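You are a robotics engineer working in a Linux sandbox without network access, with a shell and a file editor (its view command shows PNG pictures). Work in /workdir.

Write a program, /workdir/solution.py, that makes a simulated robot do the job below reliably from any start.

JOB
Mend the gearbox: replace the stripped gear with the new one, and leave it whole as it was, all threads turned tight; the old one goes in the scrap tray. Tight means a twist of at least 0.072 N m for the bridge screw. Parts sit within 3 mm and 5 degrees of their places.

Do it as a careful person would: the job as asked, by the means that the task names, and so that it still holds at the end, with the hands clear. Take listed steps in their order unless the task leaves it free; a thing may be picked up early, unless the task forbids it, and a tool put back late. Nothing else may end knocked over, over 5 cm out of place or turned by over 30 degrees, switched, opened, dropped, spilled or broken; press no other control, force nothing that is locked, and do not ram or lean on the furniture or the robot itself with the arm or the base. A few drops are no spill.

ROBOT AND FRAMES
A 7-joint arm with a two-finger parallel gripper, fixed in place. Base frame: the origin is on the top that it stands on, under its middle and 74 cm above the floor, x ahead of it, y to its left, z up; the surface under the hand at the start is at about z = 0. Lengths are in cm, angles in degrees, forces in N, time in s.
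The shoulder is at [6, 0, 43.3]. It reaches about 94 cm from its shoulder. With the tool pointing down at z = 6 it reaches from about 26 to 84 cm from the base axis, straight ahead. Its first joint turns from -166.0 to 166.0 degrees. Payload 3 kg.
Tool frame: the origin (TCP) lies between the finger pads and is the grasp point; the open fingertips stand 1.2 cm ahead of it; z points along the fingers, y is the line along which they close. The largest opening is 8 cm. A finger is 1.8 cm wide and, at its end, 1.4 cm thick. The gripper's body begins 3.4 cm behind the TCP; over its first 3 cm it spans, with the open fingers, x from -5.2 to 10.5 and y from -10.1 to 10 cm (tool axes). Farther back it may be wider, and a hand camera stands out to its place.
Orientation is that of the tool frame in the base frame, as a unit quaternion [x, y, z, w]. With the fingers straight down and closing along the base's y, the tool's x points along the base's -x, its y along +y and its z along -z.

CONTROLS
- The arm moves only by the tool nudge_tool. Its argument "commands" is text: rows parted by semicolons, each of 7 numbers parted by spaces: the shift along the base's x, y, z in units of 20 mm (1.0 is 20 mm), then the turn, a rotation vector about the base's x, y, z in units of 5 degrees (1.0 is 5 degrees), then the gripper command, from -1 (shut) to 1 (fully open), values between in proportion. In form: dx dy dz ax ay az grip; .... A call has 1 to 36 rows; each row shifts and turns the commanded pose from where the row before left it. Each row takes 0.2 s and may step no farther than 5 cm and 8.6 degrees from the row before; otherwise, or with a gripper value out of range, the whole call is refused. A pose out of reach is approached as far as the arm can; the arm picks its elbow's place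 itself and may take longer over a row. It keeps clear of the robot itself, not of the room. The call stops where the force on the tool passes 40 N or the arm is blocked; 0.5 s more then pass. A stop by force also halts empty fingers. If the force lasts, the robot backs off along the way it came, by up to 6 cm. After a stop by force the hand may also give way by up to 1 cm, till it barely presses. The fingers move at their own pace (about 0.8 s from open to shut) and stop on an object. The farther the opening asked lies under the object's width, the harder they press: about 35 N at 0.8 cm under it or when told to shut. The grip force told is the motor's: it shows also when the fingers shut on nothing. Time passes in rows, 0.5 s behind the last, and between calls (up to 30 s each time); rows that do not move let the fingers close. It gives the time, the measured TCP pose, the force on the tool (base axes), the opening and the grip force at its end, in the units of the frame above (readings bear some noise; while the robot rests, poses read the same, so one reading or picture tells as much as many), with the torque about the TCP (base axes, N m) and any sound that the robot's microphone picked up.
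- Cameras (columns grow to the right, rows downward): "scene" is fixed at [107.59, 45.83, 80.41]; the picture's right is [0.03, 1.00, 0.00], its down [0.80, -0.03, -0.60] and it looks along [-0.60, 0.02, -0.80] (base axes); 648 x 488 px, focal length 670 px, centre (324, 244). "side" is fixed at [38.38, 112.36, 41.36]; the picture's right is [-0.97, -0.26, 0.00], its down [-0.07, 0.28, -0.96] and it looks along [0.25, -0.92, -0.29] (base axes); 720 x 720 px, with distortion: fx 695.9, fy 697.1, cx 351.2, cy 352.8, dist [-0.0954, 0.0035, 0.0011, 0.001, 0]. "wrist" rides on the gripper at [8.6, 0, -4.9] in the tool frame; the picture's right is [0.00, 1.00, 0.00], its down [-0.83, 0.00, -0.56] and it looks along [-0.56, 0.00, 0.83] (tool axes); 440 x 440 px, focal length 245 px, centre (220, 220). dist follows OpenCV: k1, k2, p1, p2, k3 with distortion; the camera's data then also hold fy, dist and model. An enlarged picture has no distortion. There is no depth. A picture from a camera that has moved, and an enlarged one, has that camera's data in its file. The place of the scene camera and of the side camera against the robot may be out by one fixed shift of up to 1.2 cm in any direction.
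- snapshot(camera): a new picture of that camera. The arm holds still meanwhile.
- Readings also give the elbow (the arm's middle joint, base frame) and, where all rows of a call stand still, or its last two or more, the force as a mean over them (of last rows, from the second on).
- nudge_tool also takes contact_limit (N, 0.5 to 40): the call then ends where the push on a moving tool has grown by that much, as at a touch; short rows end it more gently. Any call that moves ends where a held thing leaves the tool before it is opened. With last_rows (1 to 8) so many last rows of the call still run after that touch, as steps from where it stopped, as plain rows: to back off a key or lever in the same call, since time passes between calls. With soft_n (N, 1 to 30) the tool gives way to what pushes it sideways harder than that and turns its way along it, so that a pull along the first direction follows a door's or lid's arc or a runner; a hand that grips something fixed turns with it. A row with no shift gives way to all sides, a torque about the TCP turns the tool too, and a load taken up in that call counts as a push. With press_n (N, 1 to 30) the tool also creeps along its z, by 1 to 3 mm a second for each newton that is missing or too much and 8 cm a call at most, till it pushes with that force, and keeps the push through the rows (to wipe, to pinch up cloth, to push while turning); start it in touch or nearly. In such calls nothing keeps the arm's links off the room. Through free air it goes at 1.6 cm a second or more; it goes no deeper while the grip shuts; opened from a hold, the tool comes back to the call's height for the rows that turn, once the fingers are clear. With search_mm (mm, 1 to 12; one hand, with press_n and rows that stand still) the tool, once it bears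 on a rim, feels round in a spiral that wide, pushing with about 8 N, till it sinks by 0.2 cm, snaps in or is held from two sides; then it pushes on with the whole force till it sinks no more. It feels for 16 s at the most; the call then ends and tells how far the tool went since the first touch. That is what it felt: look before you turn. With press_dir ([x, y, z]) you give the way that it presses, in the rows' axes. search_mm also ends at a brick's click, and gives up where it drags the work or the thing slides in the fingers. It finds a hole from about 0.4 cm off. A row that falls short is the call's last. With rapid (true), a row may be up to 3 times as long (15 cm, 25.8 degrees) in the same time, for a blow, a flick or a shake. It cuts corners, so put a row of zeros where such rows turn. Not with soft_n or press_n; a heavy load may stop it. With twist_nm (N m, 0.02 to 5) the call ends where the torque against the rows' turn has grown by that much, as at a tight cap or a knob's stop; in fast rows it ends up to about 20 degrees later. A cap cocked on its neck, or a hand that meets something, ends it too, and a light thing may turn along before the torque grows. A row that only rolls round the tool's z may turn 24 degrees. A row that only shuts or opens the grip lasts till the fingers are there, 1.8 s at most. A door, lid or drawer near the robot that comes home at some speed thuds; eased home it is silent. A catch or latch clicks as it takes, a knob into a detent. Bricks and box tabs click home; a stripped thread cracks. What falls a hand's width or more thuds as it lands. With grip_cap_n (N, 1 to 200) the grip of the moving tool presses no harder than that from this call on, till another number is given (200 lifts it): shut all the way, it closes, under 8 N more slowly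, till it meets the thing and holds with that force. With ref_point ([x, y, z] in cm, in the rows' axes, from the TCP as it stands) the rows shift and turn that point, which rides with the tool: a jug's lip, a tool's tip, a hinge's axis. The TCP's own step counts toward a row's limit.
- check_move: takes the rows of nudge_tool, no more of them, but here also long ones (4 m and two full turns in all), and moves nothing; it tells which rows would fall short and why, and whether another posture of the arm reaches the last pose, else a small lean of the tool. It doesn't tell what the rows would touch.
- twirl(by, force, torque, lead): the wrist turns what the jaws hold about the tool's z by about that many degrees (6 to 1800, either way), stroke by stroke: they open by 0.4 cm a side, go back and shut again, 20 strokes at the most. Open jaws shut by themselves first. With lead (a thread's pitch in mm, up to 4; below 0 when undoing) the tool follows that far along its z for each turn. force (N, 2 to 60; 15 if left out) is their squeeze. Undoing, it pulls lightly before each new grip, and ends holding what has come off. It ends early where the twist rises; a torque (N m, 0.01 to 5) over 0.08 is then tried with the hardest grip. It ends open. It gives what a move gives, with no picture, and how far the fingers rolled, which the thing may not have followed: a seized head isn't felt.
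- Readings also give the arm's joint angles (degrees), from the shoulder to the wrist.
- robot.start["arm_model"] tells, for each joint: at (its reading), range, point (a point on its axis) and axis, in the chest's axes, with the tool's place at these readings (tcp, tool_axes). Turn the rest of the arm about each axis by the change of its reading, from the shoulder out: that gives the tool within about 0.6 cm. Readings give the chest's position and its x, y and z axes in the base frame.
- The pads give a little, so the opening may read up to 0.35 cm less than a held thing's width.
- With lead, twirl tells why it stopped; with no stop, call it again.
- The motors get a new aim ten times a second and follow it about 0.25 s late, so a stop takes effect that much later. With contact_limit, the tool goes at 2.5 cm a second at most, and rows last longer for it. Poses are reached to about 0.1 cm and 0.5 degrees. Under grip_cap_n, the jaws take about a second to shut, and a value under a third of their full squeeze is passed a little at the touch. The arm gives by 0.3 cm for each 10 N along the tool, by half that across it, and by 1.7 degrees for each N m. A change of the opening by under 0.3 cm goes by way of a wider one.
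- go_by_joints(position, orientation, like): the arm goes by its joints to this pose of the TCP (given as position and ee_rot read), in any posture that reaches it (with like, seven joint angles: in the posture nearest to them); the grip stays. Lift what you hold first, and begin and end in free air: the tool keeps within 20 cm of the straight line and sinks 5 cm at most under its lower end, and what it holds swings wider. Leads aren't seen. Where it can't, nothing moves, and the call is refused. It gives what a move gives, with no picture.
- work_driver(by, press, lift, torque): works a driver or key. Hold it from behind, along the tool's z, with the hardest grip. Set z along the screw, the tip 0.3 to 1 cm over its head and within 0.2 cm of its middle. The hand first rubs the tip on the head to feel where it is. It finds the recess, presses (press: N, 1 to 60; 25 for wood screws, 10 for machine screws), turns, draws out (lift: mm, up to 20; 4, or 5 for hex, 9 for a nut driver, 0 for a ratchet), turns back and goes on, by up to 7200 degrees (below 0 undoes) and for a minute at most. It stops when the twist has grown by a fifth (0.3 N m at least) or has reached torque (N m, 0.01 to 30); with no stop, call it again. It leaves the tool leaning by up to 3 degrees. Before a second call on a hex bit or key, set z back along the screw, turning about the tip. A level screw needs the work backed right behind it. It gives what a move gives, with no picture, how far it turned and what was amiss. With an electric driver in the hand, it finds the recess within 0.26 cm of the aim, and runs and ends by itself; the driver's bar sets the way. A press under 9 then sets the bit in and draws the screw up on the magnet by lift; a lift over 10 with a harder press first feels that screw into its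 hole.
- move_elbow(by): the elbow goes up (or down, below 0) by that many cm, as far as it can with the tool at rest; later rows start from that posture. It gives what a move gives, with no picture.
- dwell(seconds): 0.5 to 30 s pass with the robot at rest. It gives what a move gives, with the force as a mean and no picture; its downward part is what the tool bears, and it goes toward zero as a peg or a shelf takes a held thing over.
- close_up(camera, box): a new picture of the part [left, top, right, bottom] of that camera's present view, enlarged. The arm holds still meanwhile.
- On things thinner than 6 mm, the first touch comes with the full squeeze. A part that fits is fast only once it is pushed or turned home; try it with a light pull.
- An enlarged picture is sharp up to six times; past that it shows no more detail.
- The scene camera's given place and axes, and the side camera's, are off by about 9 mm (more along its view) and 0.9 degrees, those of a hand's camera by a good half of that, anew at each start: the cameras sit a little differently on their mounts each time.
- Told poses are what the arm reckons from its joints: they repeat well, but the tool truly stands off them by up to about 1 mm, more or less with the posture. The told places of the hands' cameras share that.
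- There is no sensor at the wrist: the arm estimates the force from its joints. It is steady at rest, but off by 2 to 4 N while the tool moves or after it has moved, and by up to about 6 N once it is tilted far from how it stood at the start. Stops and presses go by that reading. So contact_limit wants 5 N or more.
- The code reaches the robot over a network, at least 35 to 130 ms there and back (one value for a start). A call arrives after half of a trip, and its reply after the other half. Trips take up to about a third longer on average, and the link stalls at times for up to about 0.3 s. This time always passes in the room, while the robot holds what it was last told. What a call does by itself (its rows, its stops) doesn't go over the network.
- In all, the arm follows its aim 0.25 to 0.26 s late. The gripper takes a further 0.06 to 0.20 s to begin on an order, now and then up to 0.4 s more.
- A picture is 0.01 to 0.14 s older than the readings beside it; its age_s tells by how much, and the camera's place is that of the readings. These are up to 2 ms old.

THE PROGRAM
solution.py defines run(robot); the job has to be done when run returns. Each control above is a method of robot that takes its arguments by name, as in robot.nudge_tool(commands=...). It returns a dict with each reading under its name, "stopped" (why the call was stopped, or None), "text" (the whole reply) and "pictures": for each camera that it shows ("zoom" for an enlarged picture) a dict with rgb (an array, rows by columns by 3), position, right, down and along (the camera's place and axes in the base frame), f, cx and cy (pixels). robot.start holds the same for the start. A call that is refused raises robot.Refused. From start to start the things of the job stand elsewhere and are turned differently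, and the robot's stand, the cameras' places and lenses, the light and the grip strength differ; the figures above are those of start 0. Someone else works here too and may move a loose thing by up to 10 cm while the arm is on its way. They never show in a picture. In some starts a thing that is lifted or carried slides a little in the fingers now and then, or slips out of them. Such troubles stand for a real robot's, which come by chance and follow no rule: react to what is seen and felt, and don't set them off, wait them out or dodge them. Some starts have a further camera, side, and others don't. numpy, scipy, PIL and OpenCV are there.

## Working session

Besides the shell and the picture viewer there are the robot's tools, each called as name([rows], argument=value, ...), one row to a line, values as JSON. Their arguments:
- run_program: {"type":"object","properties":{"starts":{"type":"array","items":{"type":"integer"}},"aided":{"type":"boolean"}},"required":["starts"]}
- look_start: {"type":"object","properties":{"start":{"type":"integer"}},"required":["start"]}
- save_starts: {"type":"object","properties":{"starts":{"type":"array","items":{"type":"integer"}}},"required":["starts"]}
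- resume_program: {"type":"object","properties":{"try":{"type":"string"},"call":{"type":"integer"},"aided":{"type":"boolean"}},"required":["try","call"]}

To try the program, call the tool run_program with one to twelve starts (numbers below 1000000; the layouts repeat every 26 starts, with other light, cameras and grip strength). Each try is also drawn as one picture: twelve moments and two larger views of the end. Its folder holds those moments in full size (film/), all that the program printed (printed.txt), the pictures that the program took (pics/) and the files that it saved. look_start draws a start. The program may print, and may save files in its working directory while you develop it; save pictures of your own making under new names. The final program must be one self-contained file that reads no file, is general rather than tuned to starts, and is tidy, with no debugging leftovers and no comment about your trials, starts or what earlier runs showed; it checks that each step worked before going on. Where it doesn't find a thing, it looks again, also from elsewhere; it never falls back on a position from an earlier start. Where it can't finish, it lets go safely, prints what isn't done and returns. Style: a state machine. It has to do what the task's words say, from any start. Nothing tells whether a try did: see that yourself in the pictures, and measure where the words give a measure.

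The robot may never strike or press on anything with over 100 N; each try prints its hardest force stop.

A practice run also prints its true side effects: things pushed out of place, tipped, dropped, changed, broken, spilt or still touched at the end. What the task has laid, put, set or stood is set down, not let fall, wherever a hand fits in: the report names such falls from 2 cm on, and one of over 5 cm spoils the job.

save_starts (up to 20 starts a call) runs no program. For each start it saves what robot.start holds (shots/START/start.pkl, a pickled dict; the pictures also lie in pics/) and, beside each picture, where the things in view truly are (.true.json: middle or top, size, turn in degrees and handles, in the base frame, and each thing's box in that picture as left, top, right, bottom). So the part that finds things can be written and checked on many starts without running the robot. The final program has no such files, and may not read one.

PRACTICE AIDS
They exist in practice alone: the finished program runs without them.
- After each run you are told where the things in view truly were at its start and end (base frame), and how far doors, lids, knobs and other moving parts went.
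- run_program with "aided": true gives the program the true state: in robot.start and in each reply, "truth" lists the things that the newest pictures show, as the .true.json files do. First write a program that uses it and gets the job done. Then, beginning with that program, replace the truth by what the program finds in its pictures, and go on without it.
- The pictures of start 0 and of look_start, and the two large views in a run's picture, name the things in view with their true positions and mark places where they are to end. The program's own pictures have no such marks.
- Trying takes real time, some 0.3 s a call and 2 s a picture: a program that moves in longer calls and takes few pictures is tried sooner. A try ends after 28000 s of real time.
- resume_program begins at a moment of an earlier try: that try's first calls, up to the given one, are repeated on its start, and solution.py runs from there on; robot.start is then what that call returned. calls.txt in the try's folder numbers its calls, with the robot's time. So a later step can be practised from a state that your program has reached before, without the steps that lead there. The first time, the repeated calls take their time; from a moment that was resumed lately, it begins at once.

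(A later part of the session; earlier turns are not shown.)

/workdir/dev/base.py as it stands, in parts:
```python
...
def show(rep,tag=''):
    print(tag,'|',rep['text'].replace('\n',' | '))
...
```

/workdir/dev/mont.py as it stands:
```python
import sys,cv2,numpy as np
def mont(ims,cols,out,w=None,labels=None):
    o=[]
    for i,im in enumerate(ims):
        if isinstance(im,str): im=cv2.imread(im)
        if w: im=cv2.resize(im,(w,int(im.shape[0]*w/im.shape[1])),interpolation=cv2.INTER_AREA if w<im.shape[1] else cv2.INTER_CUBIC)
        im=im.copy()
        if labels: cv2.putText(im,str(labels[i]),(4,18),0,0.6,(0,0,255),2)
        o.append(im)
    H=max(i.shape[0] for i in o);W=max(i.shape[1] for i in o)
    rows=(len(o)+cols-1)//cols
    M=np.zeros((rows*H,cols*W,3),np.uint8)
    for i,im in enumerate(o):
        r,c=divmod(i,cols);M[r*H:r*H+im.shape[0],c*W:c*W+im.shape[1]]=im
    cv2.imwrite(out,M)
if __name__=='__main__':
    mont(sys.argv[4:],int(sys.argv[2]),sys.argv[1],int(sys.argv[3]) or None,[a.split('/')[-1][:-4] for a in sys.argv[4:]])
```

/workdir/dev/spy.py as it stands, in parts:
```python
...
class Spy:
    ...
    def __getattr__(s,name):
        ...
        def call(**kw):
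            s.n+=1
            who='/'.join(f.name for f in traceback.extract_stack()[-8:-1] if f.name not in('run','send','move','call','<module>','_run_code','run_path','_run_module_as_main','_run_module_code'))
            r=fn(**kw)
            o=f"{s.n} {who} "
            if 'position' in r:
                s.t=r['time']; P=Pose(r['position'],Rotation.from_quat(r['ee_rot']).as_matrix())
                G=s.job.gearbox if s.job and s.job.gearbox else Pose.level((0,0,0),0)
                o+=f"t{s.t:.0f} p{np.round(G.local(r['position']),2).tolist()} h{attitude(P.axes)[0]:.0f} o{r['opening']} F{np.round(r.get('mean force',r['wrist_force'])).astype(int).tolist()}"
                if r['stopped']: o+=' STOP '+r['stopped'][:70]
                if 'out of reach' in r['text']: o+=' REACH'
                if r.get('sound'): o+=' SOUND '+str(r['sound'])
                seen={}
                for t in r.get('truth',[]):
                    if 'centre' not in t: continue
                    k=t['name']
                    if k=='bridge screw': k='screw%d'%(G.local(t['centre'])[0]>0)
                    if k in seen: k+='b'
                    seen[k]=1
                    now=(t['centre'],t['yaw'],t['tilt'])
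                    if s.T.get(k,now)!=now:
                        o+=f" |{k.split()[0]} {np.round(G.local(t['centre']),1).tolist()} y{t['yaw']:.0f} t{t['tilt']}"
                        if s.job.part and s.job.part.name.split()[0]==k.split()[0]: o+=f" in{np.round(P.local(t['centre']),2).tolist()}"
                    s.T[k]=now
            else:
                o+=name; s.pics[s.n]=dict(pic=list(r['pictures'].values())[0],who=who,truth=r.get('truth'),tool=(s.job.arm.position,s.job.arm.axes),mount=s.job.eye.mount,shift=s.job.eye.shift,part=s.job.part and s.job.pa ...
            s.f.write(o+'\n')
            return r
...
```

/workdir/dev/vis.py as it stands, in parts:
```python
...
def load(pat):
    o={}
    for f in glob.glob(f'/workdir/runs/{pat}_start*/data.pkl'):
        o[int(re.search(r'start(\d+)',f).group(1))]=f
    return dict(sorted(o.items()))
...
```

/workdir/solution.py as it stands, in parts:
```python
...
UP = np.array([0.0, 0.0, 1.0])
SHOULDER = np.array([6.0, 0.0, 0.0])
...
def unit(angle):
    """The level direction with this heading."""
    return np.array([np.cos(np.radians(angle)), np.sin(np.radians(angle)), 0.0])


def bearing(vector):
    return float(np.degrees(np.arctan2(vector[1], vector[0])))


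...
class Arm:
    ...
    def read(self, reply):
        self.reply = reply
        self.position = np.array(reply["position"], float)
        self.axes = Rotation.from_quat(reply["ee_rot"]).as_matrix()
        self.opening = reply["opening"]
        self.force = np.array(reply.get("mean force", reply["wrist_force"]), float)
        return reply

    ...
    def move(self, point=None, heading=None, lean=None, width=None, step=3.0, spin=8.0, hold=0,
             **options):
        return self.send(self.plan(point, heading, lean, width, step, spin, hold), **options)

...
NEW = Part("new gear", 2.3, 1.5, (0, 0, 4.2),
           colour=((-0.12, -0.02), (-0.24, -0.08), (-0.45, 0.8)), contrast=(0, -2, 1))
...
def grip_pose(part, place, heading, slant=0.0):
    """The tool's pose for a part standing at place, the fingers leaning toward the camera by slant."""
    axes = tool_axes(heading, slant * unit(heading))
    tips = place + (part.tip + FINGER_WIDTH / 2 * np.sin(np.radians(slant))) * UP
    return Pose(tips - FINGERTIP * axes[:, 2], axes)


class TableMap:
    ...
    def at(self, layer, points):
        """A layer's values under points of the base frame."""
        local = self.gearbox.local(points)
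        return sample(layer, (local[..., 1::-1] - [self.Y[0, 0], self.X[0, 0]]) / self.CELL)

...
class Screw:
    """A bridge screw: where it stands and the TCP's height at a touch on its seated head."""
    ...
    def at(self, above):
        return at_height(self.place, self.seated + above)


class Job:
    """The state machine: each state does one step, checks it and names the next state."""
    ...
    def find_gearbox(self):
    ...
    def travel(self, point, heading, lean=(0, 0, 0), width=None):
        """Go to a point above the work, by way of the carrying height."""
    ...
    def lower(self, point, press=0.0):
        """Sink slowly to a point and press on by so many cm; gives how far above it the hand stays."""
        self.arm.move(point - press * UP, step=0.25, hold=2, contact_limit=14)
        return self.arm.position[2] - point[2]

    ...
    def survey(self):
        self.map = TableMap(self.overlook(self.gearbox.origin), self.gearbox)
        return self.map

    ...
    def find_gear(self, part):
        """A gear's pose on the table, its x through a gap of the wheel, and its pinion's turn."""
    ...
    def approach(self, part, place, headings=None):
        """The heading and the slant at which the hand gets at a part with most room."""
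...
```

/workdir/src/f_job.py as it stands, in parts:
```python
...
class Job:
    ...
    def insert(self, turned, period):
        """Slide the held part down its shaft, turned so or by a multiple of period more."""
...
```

View /workdir/runs/032_start0/film.png

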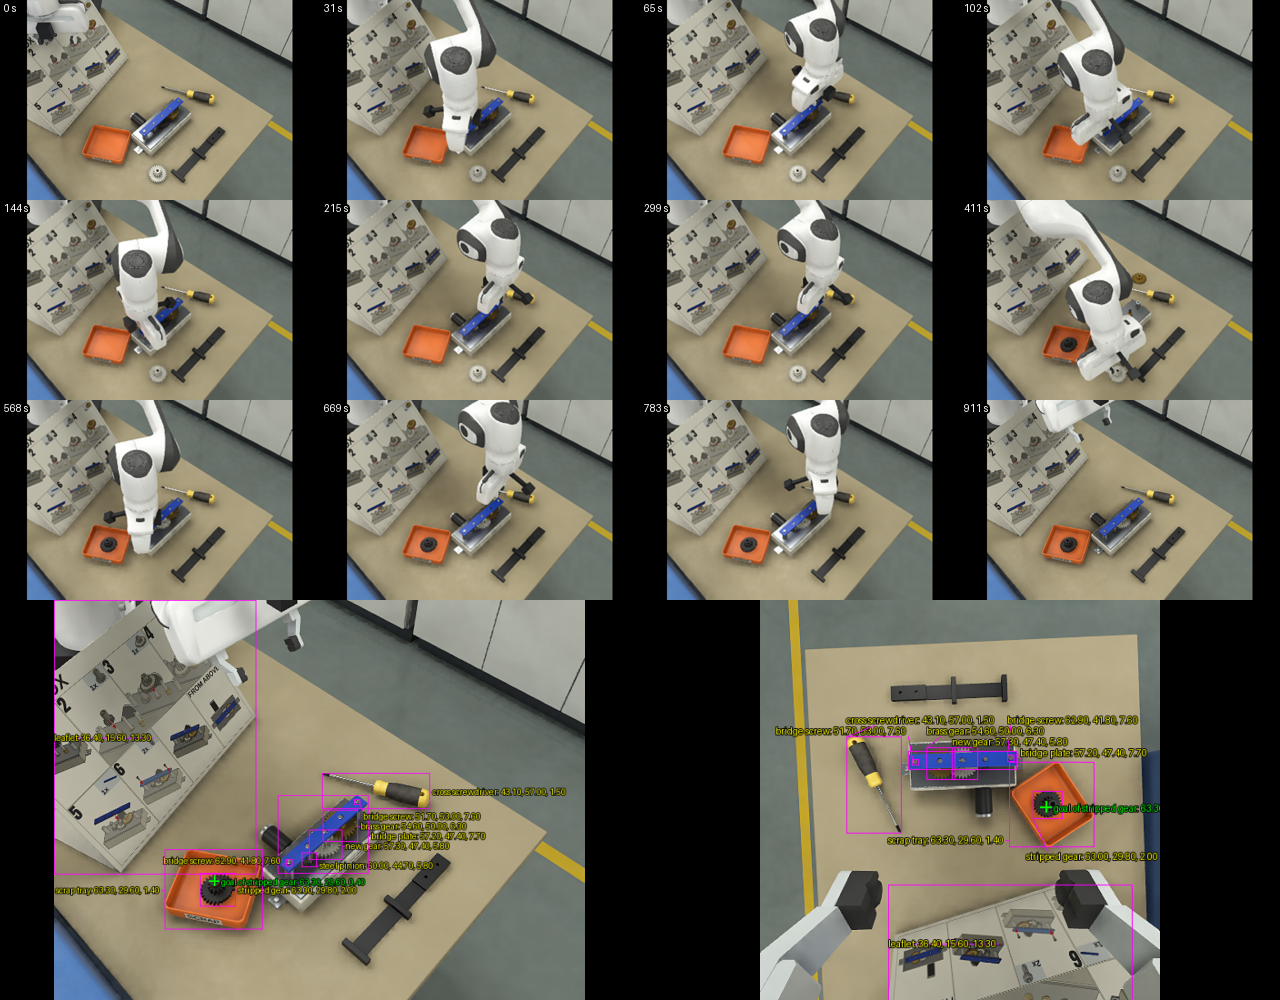

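```bash
cd /workdir && cat > dev/show.sh <<'E'
#!/bin/sh
# show.sh run from to
awk -v a=$2 -v b=$3 '($1=="==" && $4>=a && $4<=b) || ($1+0>=a && $1+0<=b && $1!="==")' /workdir/runs/$1/log.txt | sed -E 's/STATE.*//; s#^([0-9]+) [a-z_/]*/([a-z_]+/[a-z_]+) #\1 \2 #; s/STOP stopped in row/STOP/; s/, /,/g' | cut -c1-${4:-190}
E
chmod +x dev/show.sh; grep '==' runs/032_start0/log.txt | cut -c1-50; grep -n screw0 runs/032_start0/log.txt | sed -E 's/.*:([0-9]+) [a-z_/]*\/([a-z_]+) .*\|screw0 \[[^,]*,[^,]*, ([0-9.]+)\] (y-?[0-9]+).*/\1 \2 \3 \4/' | tr '\n' ';'; echo; dev/show.sh 032_start0 560 608 130; sed -n 289,291p runs/032_start3/calls.txt | cut -c1-200
```

```text
== find_gearbox call 0 t 0 STATE {'g': None, 'moun
== loosen_screws call 12 t 20.2 STATE {'g': ([57.3
== remove_bridge call 199 t 298.9 STATE {'g': ([57
== remove_brass_gear call 227 t 334.5 STATE {'g': 
== scrap_old_gear call 249 t 366.9 STATE {'g': ([5
== fit_new_gear call 274 t 401.5 STATE {'g': ([57.
== fit_brass_gear call 299 t 437.0 STATE {'g': ([5
== fit_brass_gear call 315 t 461.0 STATE {'g': ([5
== fit_bridge call 343 t 502.9 STATE {'g': ([57.25
== tighten_screws call 369 t 540.0 STATE {'g': ([5
== finish call 605 t 904.5 STATE {'g': ([57.256396
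64 stroke 7.7 y56;72 stroke 7.8 y-25;80 stroke 7.8 y-105;87 pinch 7.8 y-106;88 stroke 7.9 y174;96 stroke 7.9 y91;101 stroke 8.0 y11;105 pinch 8.0 y10;106 stroke 8.1 y-72;107 stroke 8.1 y-73;111 stroke 8.1 y-154;118 pinch 8.1 y-155;119 unscrew 8.5 y-155;120 unscrew 8.2 y-155;121 unscrew 8.1 y-155;214 pick 8.7 y-155;215 rise 12.8 y-155;216 travel 12.9 y-152;217 settle 1.8 y-152;218 settle 1.9 y-152;219 settle 1.7 y-152;220 settle 1.8 y-152;222 lower 0.8 y-152;356 pick 1.2 y-152;357 rise 12.9 y-152;358 travel 12.9 y-155;359 settle 9.2 y-155;360 settle 9.4 y-155;361 settle 9.2 y-155;362 settle 9.3 y-155;364 lower 8.1 y-155;380 pinch 8.1 y-156;381 stroke 8.1 y-77;385 pinch 8.1 y-76;386 stroke 8.0 y138;394 stroke 8.0 y-138;400 pinch 8.0 y-139;401 stroke 7.9 y-58;407 stroke 7.8 y20;408 stroke 7.8 y19;412 stroke 7.8 y125;420 stroke 7.7 y-156;426 stroke 7.7 y-35;427 stroke 7.7 y-34;434 stroke 7.6 y156;537 tighten 7.6 y155;549 tighten 7.6 y153;560 tighten 7.6 y152;
560 tighten_screws/tighten t843 p[-8.08,0.07,9.61] h-134 o0.0 F[3,-1,32] |screw0 [-7.9,-0.0,7.6] y152 t0
561 tighten_screws/tighten t844 p[-7.87,0.68,10.0] h-134 o0.0 F[2,0,0]
562 travel/rise t845 p[-7.86,0.65,13.94] h-134 o0.0 F[0,0,0]
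563 tighten/travel t848 p[7.99,0.03,13.97] h-51 o0.0 F[0,0,-1]
564 travel/settle t850 p[7.92,0.07,10.58] h-51 o0.0 F[0,-1,-1]
565 travel/settle t850 p[7.89,-0.07,10.61] h-51 o0.0 F[0,-1,-1]
566 travel/settle t851 p[7.91,-0.11,10.72] h-51 o0.0 F[0,-1,-1]
567 travel/settle t852 p[8.01,-0.04,10.61] h-51 o0.0 F[0,0,-1]
568 press_head/settle t852 p[7.96,-0.08,9.93] h-51 o0.0 F[0,-1,0]
569 press_head/settle t853 p[7.96,-0.07,9.91] h-51 o0.0 F[0,-1,0]
570 press_head/settle t854 p[7.87,0.03,9.93] h-51 o0.0 F[0,0,0]
571 press_head/settle t855 p[7.91,-0.05,9.92] h-51 o0.0 F[0,-1,0]
572 tighten/press_head t856 p[7.94,-0.05,9.92] h-51 o0.0 F[0,-1,0]
573 tighten/press_head t858 p[7.94,-0.1,9.62] h-51 o0.0 F[-4,-5,10]
574 tighten/press_head t859 p[7.94,-0.14,9.61] h-51 o0.0 F[-6,-7,23]
575 tighten/press_head t861 p[7.94,-0.17,9.61] h-51 o0.0 F[-6,-5,29]
576 tighten/press_head t862 p[7.96,-0.18,9.6] h-51 o0.0 F[-3,-3,30]
577 tighten/press_head t864 p[7.97,-0.18,9.6] h-51 o0.0 F[-3,-4,33]
578 tighten/press_head t865 p[7.97,-0.18,9.6] h-51 o0.0 F[0,-2,34]
579 tighten_screws/tighten t868 p[7.74,-0.17,9.6] h-121 o0.0 F[4,-1,34] |screw1 [7.9,-0.1,7.6] y-173 t0
580 tighten_screws/tighten t869 p[7.97,0.57,10.03] h-121 o0.0 F[-1,-1,0]
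581 press_head/settle t871 p[7.97,-0.14,9.97] h-50 o0.0 F[0,0,0]
582 press_head/settle t872 p[7.9,-0.08,9.89] h-51 o0.0 F[0,0,0]
583 press_head/settle t872 p[7.97,0.01,9.99] h-51 o0.0 F[0,0,0]
584 press_head/settle t873 p[7.88,-0.09,9.84] h-51 o0.0 F[0,0,0]
585 tighten/press_head t874 p[7.88,-0.09,9.85] h-51 o0.0 F[0,0,0]
586 tighten/press_head t876 p[7.9,-0.08,9.63] h-51 o0.0 F[-4,-4,11]
587 tighten/press_head t878 p[7.9,-0.12,9.62] h-51 o0.0 F[-7,-8,24]
588 tighten/press_head t879 p[7.89,-0.13,9.62] h-51 o0.0 F[-4,-5,29]
589 tighten/press_head t880 p[7.89,-0.13,9.62] h-51 o0.0 F[-4,-4,32]
590 tighten/press_head t882 p[7.89,-0.14,9.62] h-51 o0.0 F[-1,-1,32]
591 tighten_screws/tighten t885 p[7.71,-0.13,9.6] h-121 o0.0 F[-1,-4,34] |screw1 [7.9,-0.1,7.6] y-174 t0
592 tighten_screws/tighten t886 p[7.82,0.5,9.9] h-121 o0.0 F[1,0,0]
593 press_head/settle t888 p[7.85,-0.13,9.93] h-51 o0.0 F[0,-1,-1]
594 press_head/settle t888 p[7.93,-0.01,9.87] h-51 o0.0 F[0,0,0]
595 press_head/settle t889 p[7.91,-0.02,9.86] h-51 o0.0 F[0,0,0]
596 press_head/settle t890 p[7.99,-0.1,10.0] h-51 o0.0 F[0,-1,0]
597 tighten/press_head t891 p[7.96,-0.09,9.99] h-51 o0.0 F[1,-1,0]
598 tighten/press_head t893 p[7.96,-0.14,9.62] h-51 o0.0 F[-3,-3,9]
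599 tighten/press_head t894 p[7.96,-0.18,9.61] h-51 o0.0 F[-6,-7,24] |bridge [-0.0,-0.1,7.7] y134 t0
600 tighten/press_head t896 p[7.96,-0.2,9.61] h-51 o0.0 F[-2,-3,27]
601 tighten/press_head t897 p[7.96,-0.21,9.6] h-51 o0.0 F[-4,-5,31]
602 tighten/press_head t898 p[7.98,-0.23,9.6] h-51 o0.0 F[-2,-3,34]
603 tighten/press_head t900 p[7.98,-0.23,9.6] h-51 o0.0 F[1,0,32]
604 tighten_screws/tighten t903 p[7.69,-0.2,9.61] h-121 o0.0 F[2,-3,32] |bridge [0.1,0.0,7.7] y134 t0 |screw1 [7.9,-0.1,7.6] y-176
605 tighten_screws/tighten t904 p[8.04,0.48,10.05] h-121 o0.0 F[1,1,-1]
== finish call 605 t 904.5 
606 travel/rise t906 p[7.98,0.46,14.04] h-121 o0.0 F[0,0,-1]
607 overlook/travel t910 p[0.49,10.41,36.13] h43 o7.97 F[-2,0,-1]
608 overlook/look close_up
289 463.0 s nudge_tool
290 464.0 s nudge_tool
291 464.9 s nudge_tool
```

```bash
cd /workdir && dev/show.sh 032_start0 376 440 170 | grep -E 'stroke|lower' | grep -v 'pinch/settle' | cut -d' ' -f1,3- | head -40; dev/show.sh 032_start0 308 316 150; for s in 0 8 12; do grep STOP runs/032_start$s/log.txt | cut -d' ' -f1,2 | sed 's/ .*\// /' | tr '\n' ';'; done
```

```text
380 t558 p[-7.87,0.07,9.23] h41 o0.78 F[-1,0,1] |screw0 [-7.9,-0.0,8.1] y-156 t0
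381 t561 p[-7.92,0.02,9.22] h121 o0.78 F[0,0,-1] |bridge [0.1,0.0,7.7] y135 t0 |screw0 [-7.9,-0.0,8.1] y-77 t0
382 t563 p[-7.88,0.03,9.22] h121 o1.79 F[0,0,-1]
383 t565 p[-7.91,0.08,9.21] h-91 o1.78 F[0,-1,0] STOP 9: the force on the tool passed its limit at 40 N (the 
385 t568 p[-7.95,0.06,9.31] h-91 o0.79 F[1,0,0] |screw0 [-7.9,-0.0,8.1] y-76 t0
386 t570 p[-7.82,0.0,9.27] h121 o0.79 F[-3,2,0] |screw0 [-7.9,-0.0,8.0] y138 t0
387 t572 p[-7.91,0.02,9.24] h121 o1.79 F[0,0,0]
388 t575 p[-7.86,0.03,9.26] h41 o1.79 F[0,0,-1]
393 t580 p[-7.86,0.07,9.34] h41 o0.79 F[-1,1,-1]
394 t583 p[-7.94,0.04,9.27] h121 o0.79 F[0,4,-1] |screw0 [-7.9,-0.0,8.0] y-138 t0
395 t584 p[-7.95,0.1,9.31] h121 o1.79 F[0,1,-1]
396 t587 p[-7.95,0.09,9.26] h41 o1.79 F[0,0,1]
400 t592 p[-7.89,0.07,9.33] h41 o0.81 F[-1,0,0] |screw0 [-7.9,-0.0,8.0] y-139 t0
401 t595 p[-7.95,0.03,9.29] h121 o0.79 F[3,2,-2] |screw0 [-7.9,-0.0,7.9] y-58 t0
402 t596 p[-7.95,0.13,9.3] h121 o1.79 F[1,0,-2]
403 t599 p[-7.98,0.09,9.23] h42 o1.79 F[1,-1,0]
406 t603 p[-7.89,0.04,9.3] h41 o0.78 F[0,0,1]
407 t606 p[-7.93,0.0,9.24] h121 o0.78 F[3,2,0] |screw0 [-7.9,-0.0,7.8] y20 t0
408 t608 p[-7.93,0.0,9.23] h121 o1.78 F[0,0,0] |screw0 [-7.9,-0.0,7.8] y19 t0
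409 t611 p[-7.95,0.14,9.22] h16 o1.78 F[-1,0,0] STOP 13: the force on the tool passed its limit at 40 N (the |bridge [-0.1,0.0,7.7] y135 t0
411 t613 p[-7.9,0.04,9.33] h16 o0.79 F[-1,0,0]
412 t616 p[-7.93,0.02,9.26] h121 o0.79 F[0,-1,-1] |screw0 [-7.9,-0.0,7.8] y125 t0
413 t618 p[-7.93,0.02,9.26] h121 o1.79 F[0,-1,-1]
414 t621 p[-7.91,-0.02,9.24] h41 o1.79 F[0,0,0] |bridge [0.1,0.0,7.7] y135 t0
419 t625 p[-7.9,0.05,9.24] h41 o0.78 F[-1,0,-1]
420 t629 p[-7.9,0.01,9.22] h121 o0.78 F[-1,0,2] |bridge [-0.0,-0.1,7.7] y134 t0 |screw0 [-7.9,-0.0,7.7] y-156 t0
421 t630 p[-7.91,-0.02,9.22] h121 o1.79 F[0,0,2] |bridge [-0.1,0.0,7.7] y135 t0
422 t633 p[-7.91,0.08,9.23] h1 o1.78 F[1,0,0] STOP 13: the force on the tool passed its limit at 40 N (the
425 t636 p[-7.87,0.02,9.37] h1 o0.73 F[1,2,0]
426 t639 p[-7.91,0.01,9.33] h121 o0.73 F[0,1,1] |screw0 [-7.9,-0.0,7.7] y-35 t0
427 t641 p[-7.92,0.02,9.32] h121 o1.83 F[0,0,1] |screw0 [-7.9,-0.0,7.7] y-34 t0
428 t644 p[-7.92,0.04,9.27] h42 o1.83 F[0,0,0]
433 t649 p[-7.85,0.05,9.25] h41 o0.78 F[0,2,0]
434 t652 p[-7.97,0.04,9.25] h121 o0.77 F[-1,2,3] |bridge [0.1,0.0,7.7] y134 t0 |screw0 [-7.9,-0.0,7.6] y156 t0
435 t653 p[-7.92,0.06,9.24] h121 o1.77 F[0,0,2]
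440 t663 p[-7.95,0.06,9.6] h-99 o0.0 F[-2,-1,6]
308 travel/settle t451 p[20.89,10.44,4.13] h-83 o3.8 F[0,1,1]
309 pick/lower t454 p[20.91,10.42,2.14] h-83 o3.8 F[0,-1,0]
310 pick/settle t455 p[20.9,10.42,2.14] h-83 o3.8 F[0,-1,0]
311 pick/settle t456 p[21.05,10.47,2.2] h-83 o3.8 F[0,0,-1]
312 pick/settle t456 p[20.95,10.31,2.23] h-83 o3.8 F[0,-1,-1]
313 pick/settle t457 p[20.93,10.31,2.22] h-83 o3.8 F[1,-1,0]
314 fit_brass_gear/pick t459 p[20.93,10.31,2.22] h-83 o0.0 F[1,-1,0]
315 fit_brass_gear/pick t461 p[20.94,10.32,2.22] h-83 o3.8 F[1,0,0]
== fit_brass_gear call 315 t 461.0 
316 travel/rise t463 p[20.91,10.42,14.04] h-83 o3.8 F[-1,-1,-1]
383 pinch;409 pinch;422 pinch;477 pinch;371 pinch;400 pinch;408 pinch;433 stroke;364 pinch;417 pinch;522 pinch;
```

```bash
cd /workdir && ls runs/032_start3/film; python3 - <<'E'
import sys,pickle,cv2,numpy as np; sys.path.insert(0,'dev')
from mont import mont
ims=[];lab=[]
for s in (0,8):
  P=pickle.load(open(f'runs/032_start{s}/pics.pkl','rb'))
  for n,d in P.items():
    if (d['part'] and 'release' not in d['who'] and ('insert' in d['who'])) or ('inspect' in d['who']): ims.append(cv2.cvtColor(np.uint8(d['pic']['rgb']),cv2.COLOR_RGB2BGR)); lab.append(f'{s}:{n}')
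mont(ims,5,'dev/m1.png',330,lab)
E
```

```text
00_0s.png
01_22s.png
02_51s.png
03_77s.png
04_99s.png
05_125s.png
06_165s.png
07_211s.png
08_265s.png
09_331s.png
10_436s.png
11_532s.png
```

View /workdir/dev/m1.png

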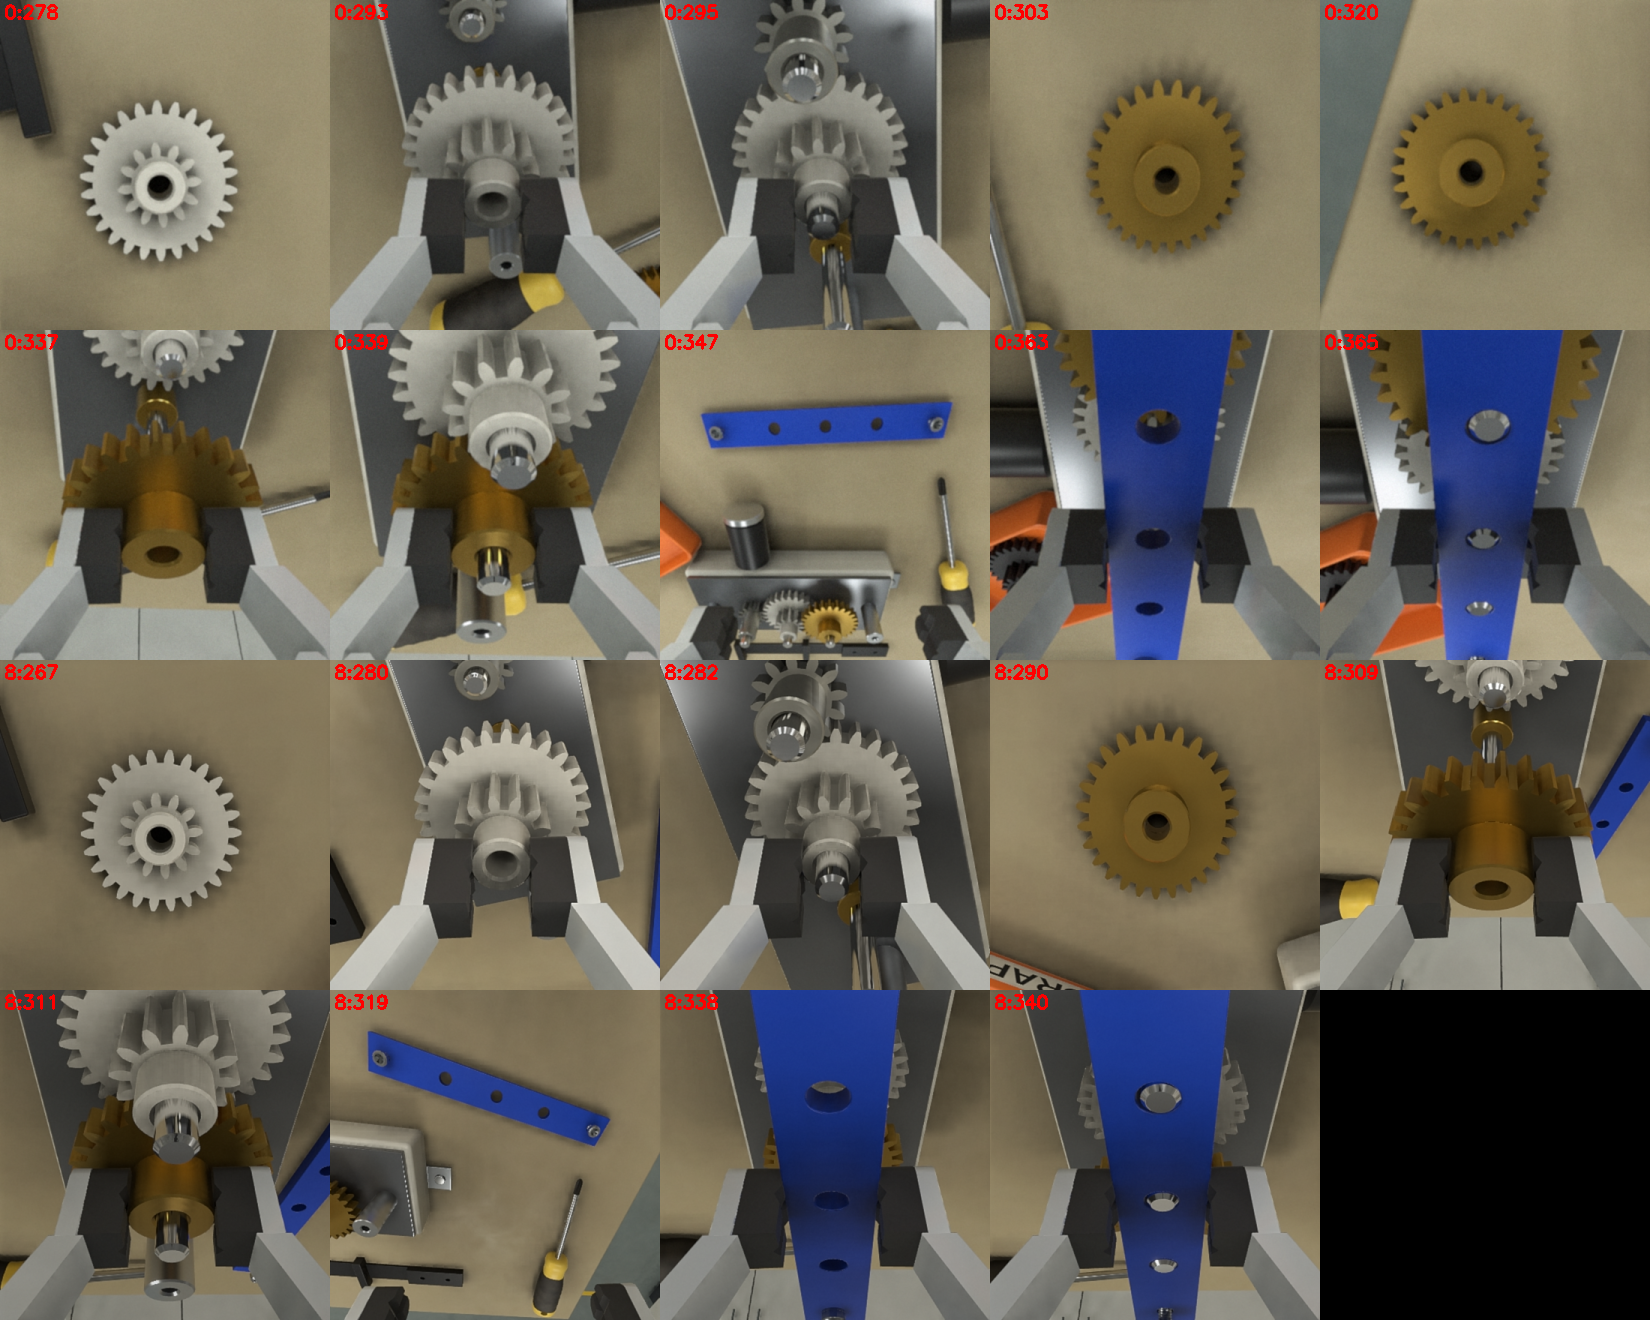

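```bash
cd /workdir && cat > dev/summ.py <<'E'
import sys,re,glob,numpy as np
for pat in sys.argv[1:]:
  for f in sorted(glob.glob(f'/workdir/runs/{pat}*/log.txt'),key=lambda f:(f.split('/')[-2][:3],int(f.split('/')[-2].split('start')[1]))):
    out=[];last={};inh={};emin=99
    for l in open(f):
        if l.startswith('=='): continue
        n=l.split()[0]; who=l.split()[1].split('/')
        e=re.search(r' e(\d+)',l)
        if e: emin=min(emin,int(e.group(1)))
        if 'STOP' in l: out.append(f"{n}:{who[-1]} STOP{'40' if '40 N' in l else ''}{'-left' if 'left the tool' in l else ''}{'-blocked' if 'blocked' in l else ''}")
        if 'REACH' in l: out.append(f'{n}:REACH')
        if 'SOUND' in l: out.append(f"{n}:{l.split('SOUND')[1].split('|')[0].strip()[:30]}")
        for m in re.finditer(r'\|(\w+) (\[.*?\]) y(-?\d+) t(\d+)(?: in(\[.*?\]))?',l):
            k=m.group(1);p=np.array(eval(m.group(2)));t=int(m.group(4))
            if m.group(5):
                q=np.array(eval(m.group(5)))
                if k in inh and (np.linalg.norm(q-inh[k][0])>0.22 or abs(t-inh[k][1])>3): out.append(f'{n}:{who[-2]}/{who[-1]} {k} slid{np.round(q-inh[k][0],1).tolist()} t{t} z{p[2]}'); inh[k]=(q,t)
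                inh.setdefault(k,(q,t))
            else:
                inh.pop(k,None)
                if not k.startswith('screw') and (k not in last or np.linalg.norm(p-last[k])>0.4 or t>4) and p[2]<4 or k in('leaflet','cross','scrap'): out.append(f'{n}:{k} MOVED{p.tolist()} t{t}')
                elif k.startswith('screw') and t>25: out.append(f'{n}:{k} t{t} z{p[2]}')
            last[k]=p
    print(f.split('/')[-2],'elbow',emin,'; '.join(out).replace(', ',','))
E
python3 dev/summ.py 032; sed -i "s/h{attitude(P.axes)\[0\]:.0f} o/h{attitude(P.axes)[0]:.0f} e{r['elbow'][2]:.0f} o/" dev/spy.py
cat src/[a-z]_*.py > solution.py; cat >> solution.py <<'E'
def run(robot):
    j=Job(robot); a=j.arm
    def p(tag): print(tag,np.round(a.reply['elbow']),np.round(a.reply['joint angles']))
    j.find_gearbox(); p('cal')
    S=Screw(j.gearbox([7.9,0,0]))
    j.travel(S.at(1.2),S.low)
    for k in range(2):
        a.move(heading=S.high,spin=22); p('high'); a.move(heading=S.low,spin=22); p('low')
    g,_=j.find_gear(NEW); p('inspect')
    h,s=j.approach(NEW,g.origin); print(h-bearing(g.origin-SHOULDER),s)
    t=grip_pose(NEW,g.origin,h,s)
    j.travel(t.origin+10*UP,h,s*unit(h)); p('over')
    r=robot.move_elbow(by=20); print(r['text'][:300]); a.read(r); p('raised')
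    j.travel(t.origin+2*UP,h,s*unit(h)); p('down')
    j.lower(t.origin); p('lower')
    a.move(hold=10); p('hold')
    j.survey(); p('survey')
    r=robot.move_elbow(by=20); a.read(r); p('raised')
E
```

```text
032_start0 elbow 99 305:brass MOVED[26.9,4.2,1.0] t0; 383:pinch STOP40; 409:pinch STOP40; 422:pinch STOP40; 477:pinch STOP40
032_start3 elbow 99 289:leaflet MOVED[-0.1,27.3,13.3] t0; 291:REACH; 292:new MOVED[-19.7,-12.7,1.6] t0; 329:lower STOP; 331:overlook/travel brass slid[-20.5,-5.6,27.1] t180 z1.0
032_start8 elbow 99 330:screw1b t26 z0.8; 371:pinch STOP40; 400:pinch STOP40; 408:pinch STOP40; 433:stroke STOP40
032_start12 elbow 99 281:bring/travel new slid[0.2,-0.2,0.0] t0 z12.0; 319:w/release brass slid[-0.0,0.0,0.2] t0 z6.3; 364:pinch STOP40; 417:pinch STOP40; 522:pinch STOP40
```

run_program(starts=[3,19], aided=true)

```text
start 3: the program ran to its end; ended at 77 s after 41 calls; force stops 0; side effects: none; picture: runs/033_start3/film.png
truly, at the start (base frame, cm): steel pinion middle [45.8, 37.6, 5.8], turned 135.0 degrees; new gear middle [66.1, 35.8, 1.6], turned -7.0 degrees; brass gear middle [40.4, 43.0, 6.3], turned 135.0 degrees; bridge plate middle [43.1, 40.3, 7.7], turned 135.0 degrees; bridge screw middle [48.7, 34.7, 7.6], turned 135.0 degrees; bridge screw middle [37.5, 45.9, 7.6], turned 135.0 degrees; stripped gear middle [43.0, 40.1, 5.8], turned 135.0 degrees; scrap top [56.1, 20.4, 0.4], turned -3.0 degrees; leaflet middle [24.6, 20.1, 13.3], turned 134.0 degrees; scrap tray middle [56.1, 20.4, 1.4], turned -3.0 degrees; cross screwdriver middle [31.3, 51.3, 1.5], turned -135.0 degrees
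truly, at the end (base frame, cm): steel pinion middle [45.8, 37.6, 5.8], turned 135.0 degrees; new gear middle [66.1, 35.8, 1.6], turned -7.0 degrees; brass gear middle [40.4, 43.0, 6.3], turned 135.0 degrees; bridge plate middle [43.1, 40.3, 7.7], turned 135.0 degrees; bridge screw middle [48.7, 34.7, 7.6], turned 135.0 degrees; bridge screw middle [37.5, 45.9, 7.6], turned 135.0 degrees; stripped gear middle [43.0, 40.1, 5.8], turned 135.0 degrees; scrap top [56.1, 20.4, 0.4], turned -3.0 degrees; leaflet middle [24.0, 20.7, 13.3], turned 134.0 degrees; cross screwdriver middle [31.3, 51.3, 1.5], turned -135.0 degrees; scrap tray middle [56.1, 20.4, 1.4], turned -3.0 degrees
cal [ 2. 29. 57.] [113.  58. -67. 120.  69.  56.  51.]
high [14. 25. 63.] [  80.   39.  -21.  121.   32.   25. -207.]
low [ 1. 30. 55.] [113.  60. -56. 117.  73.  49.  52.]
high [15. 24. 64.] [  75.   38.  -17.  122.   24.   24. -203.]
low [ 1. 30. 56.] [112.  58. -54. 117.  71.  47.  52.]
inspect [36. -5. 54.] [ 157.  -62. -126.  109.  -89.   36. -127.]
345.0 0.0
over [39. -2. 45.] [ 164.  -82. -110.   83.  -80.   72. -132.]
time: 59.0
position: [66.15, 35.94, 13.57]
ee_rot: [0.991, 0.137, 0.003, 0.0]
wrist_force: [-0.5, 0.4, -1.0]
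moment: [-0.2, 0.01, 0.21]
opening: 7.99
grip_force: 0.1
joint angles: [163.6, -82.2, -109.5, 83.2, -79.8, 71.7, -131.9]
elbow: [38.58, -1.5, 44.79]
out of reach, approached as far as the arm
raised [39. -2. 45.] [ 164.  -82. -110.   83.  -80.   72. -132.]
down [38. -1. 37.] [ 164.  -98. -103.   78.  -96.   75. -133.]
lower [38. -1. 36.] [ 164.  -99. -104.   77.  -96.   74. -133.]
hold [38. -1. 36.] [ 164.  -99. -104.   77.  -96.   74. -133.]
survey [ 27. -23.  53.] [ 118.  -75.  -76.  157. -100.   61. -122.]
raised [ 14. -11.  73.] [  94.  -29.  -59.  157.  -78.   16. -123.]

start 19: the program ran to its end; ended at 73 s after 43 calls; force stops 0; side effects: none; picture: runs/033_start19/film.png
truly, at the start (base frame, cm): steel pinion middle [52.9, 30.5, 5.8], turned 135.0 degrees; new gear middle [73.6, 28.1, 1.6], turned -46.0 degrees; brass gear middle [47.5, 35.9, 6.3], turned 135.0 degrees; bridge plate middle [50.2, 33.2, 7.7], turned 135.0 degrees; bridge screw middle [55.8, 27.6, 7.6], turned 135.0 degrees; bridge screw middle [44.6, 38.8, 7.6], turned 135.0 degrees; stripped gear middle [50.0, 33.1, 5.8], turned 135.0 degrees; scrap top [63.8, 16.0, 0.4], turned 134.0 degrees; leaflet middle [36.0, 9.0, 13.3], turned 149.0 degrees; scrap tray middle [63.8, 16.0, 1.4], turned 134.0 degrees; cross screwdriver middle [37.9, 52.3, 1.5], turned -132.0 degrees
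truly, at the end (base frame, cm): steel pinion middle [52.9, 30.5, 5.8], turned 135.0 degrees; new gear middle [73.6, 28.1, 1.6], turned -46.0 degrees; brass gear middle [47.5, 35.9, 6.3], turned 135.0 degrees; bridge plate middle [50.2, 33.2, 7.7], turned 135.0 degrees; bridge screw middle [55.8, 27.6, 7.6], turned 135.0 degrees; bridge screw middle [44.6, 38.8, 7.6], turned 135.0 degrees; stripped gear middle [50.0, 33.1, 5.8], turned 135.0 degrees; scrap top [63.8, 16.0, 0.4], turned 134.0 degrees; leaflet middle [36.0, 9.6, 13.3], turned 149.0 degrees; scrap tray middle [63.8, 16.0, 1.4], turned 134.0 degrees; cross screwdriver middle [37.9, 52.3, 1.5], turned -132.0 degrees
cal [10. 27. 61.] [ 97.  49. -61. 122.  61.  49.  43.]
high [21. 20. 64.] [  56.   35.   -9.  124.   15.   22. -195.]
low [ 8. 29. 57.] [ 99.  55. -51. 119.  67.  43.  54.]
high [21. 20. 64.] [  55.   35.   -8.  124.   14.   22. -196.]
low [ 8. 29. 58.] [ 99.  54. -51. 119.  67.  43.  54.]
inspect [36. -8. 53.] [ 153.  -64. -127.  101.  -84.   37. -132.]
355.0 0.0
over [39. -2. 46.] [ 164.  -79. -117.   72.  -70.   69. -148.]
time: 55.7
position: [73.74, 28.22, 13.5]
ee_rot: [0.988, 0.153, -0.001, 0.003]
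wrist_force: [-0.7, 0.6, -0.4]
moment: [-0.1, 0.22, 0.08]
opening: 8.0
grip_force: 0.0
joint angles: [164.2, -78.8, -117.2, 72.4, -70.0, 68.6, -147.6]
elbow: [38.51, -1.6, 45.8]
out of reach, approached as far as the arm
raised [39. -2. 46.] [ 164.  -79. -117.   72.  -70.   69. -148.]
down [38. -1. 38.] [ 164.  -96. -107.   66.  -88.   72. -148.]
lower [38. -2. 38.] [ 162.  -97. -104.   68.  -92.   74. -147.]
hold [38. -2. 38.] [ 162.  -97. -104.   68.  -92.   74. -147.]
survey [ 23. -26.  55.] [ 108.  -72.  -76.  156.  -98.   58. -122.]
raised [10. -8. 75.] [  74.  -22.  -49.  158.  -69.   10. -129.]
```

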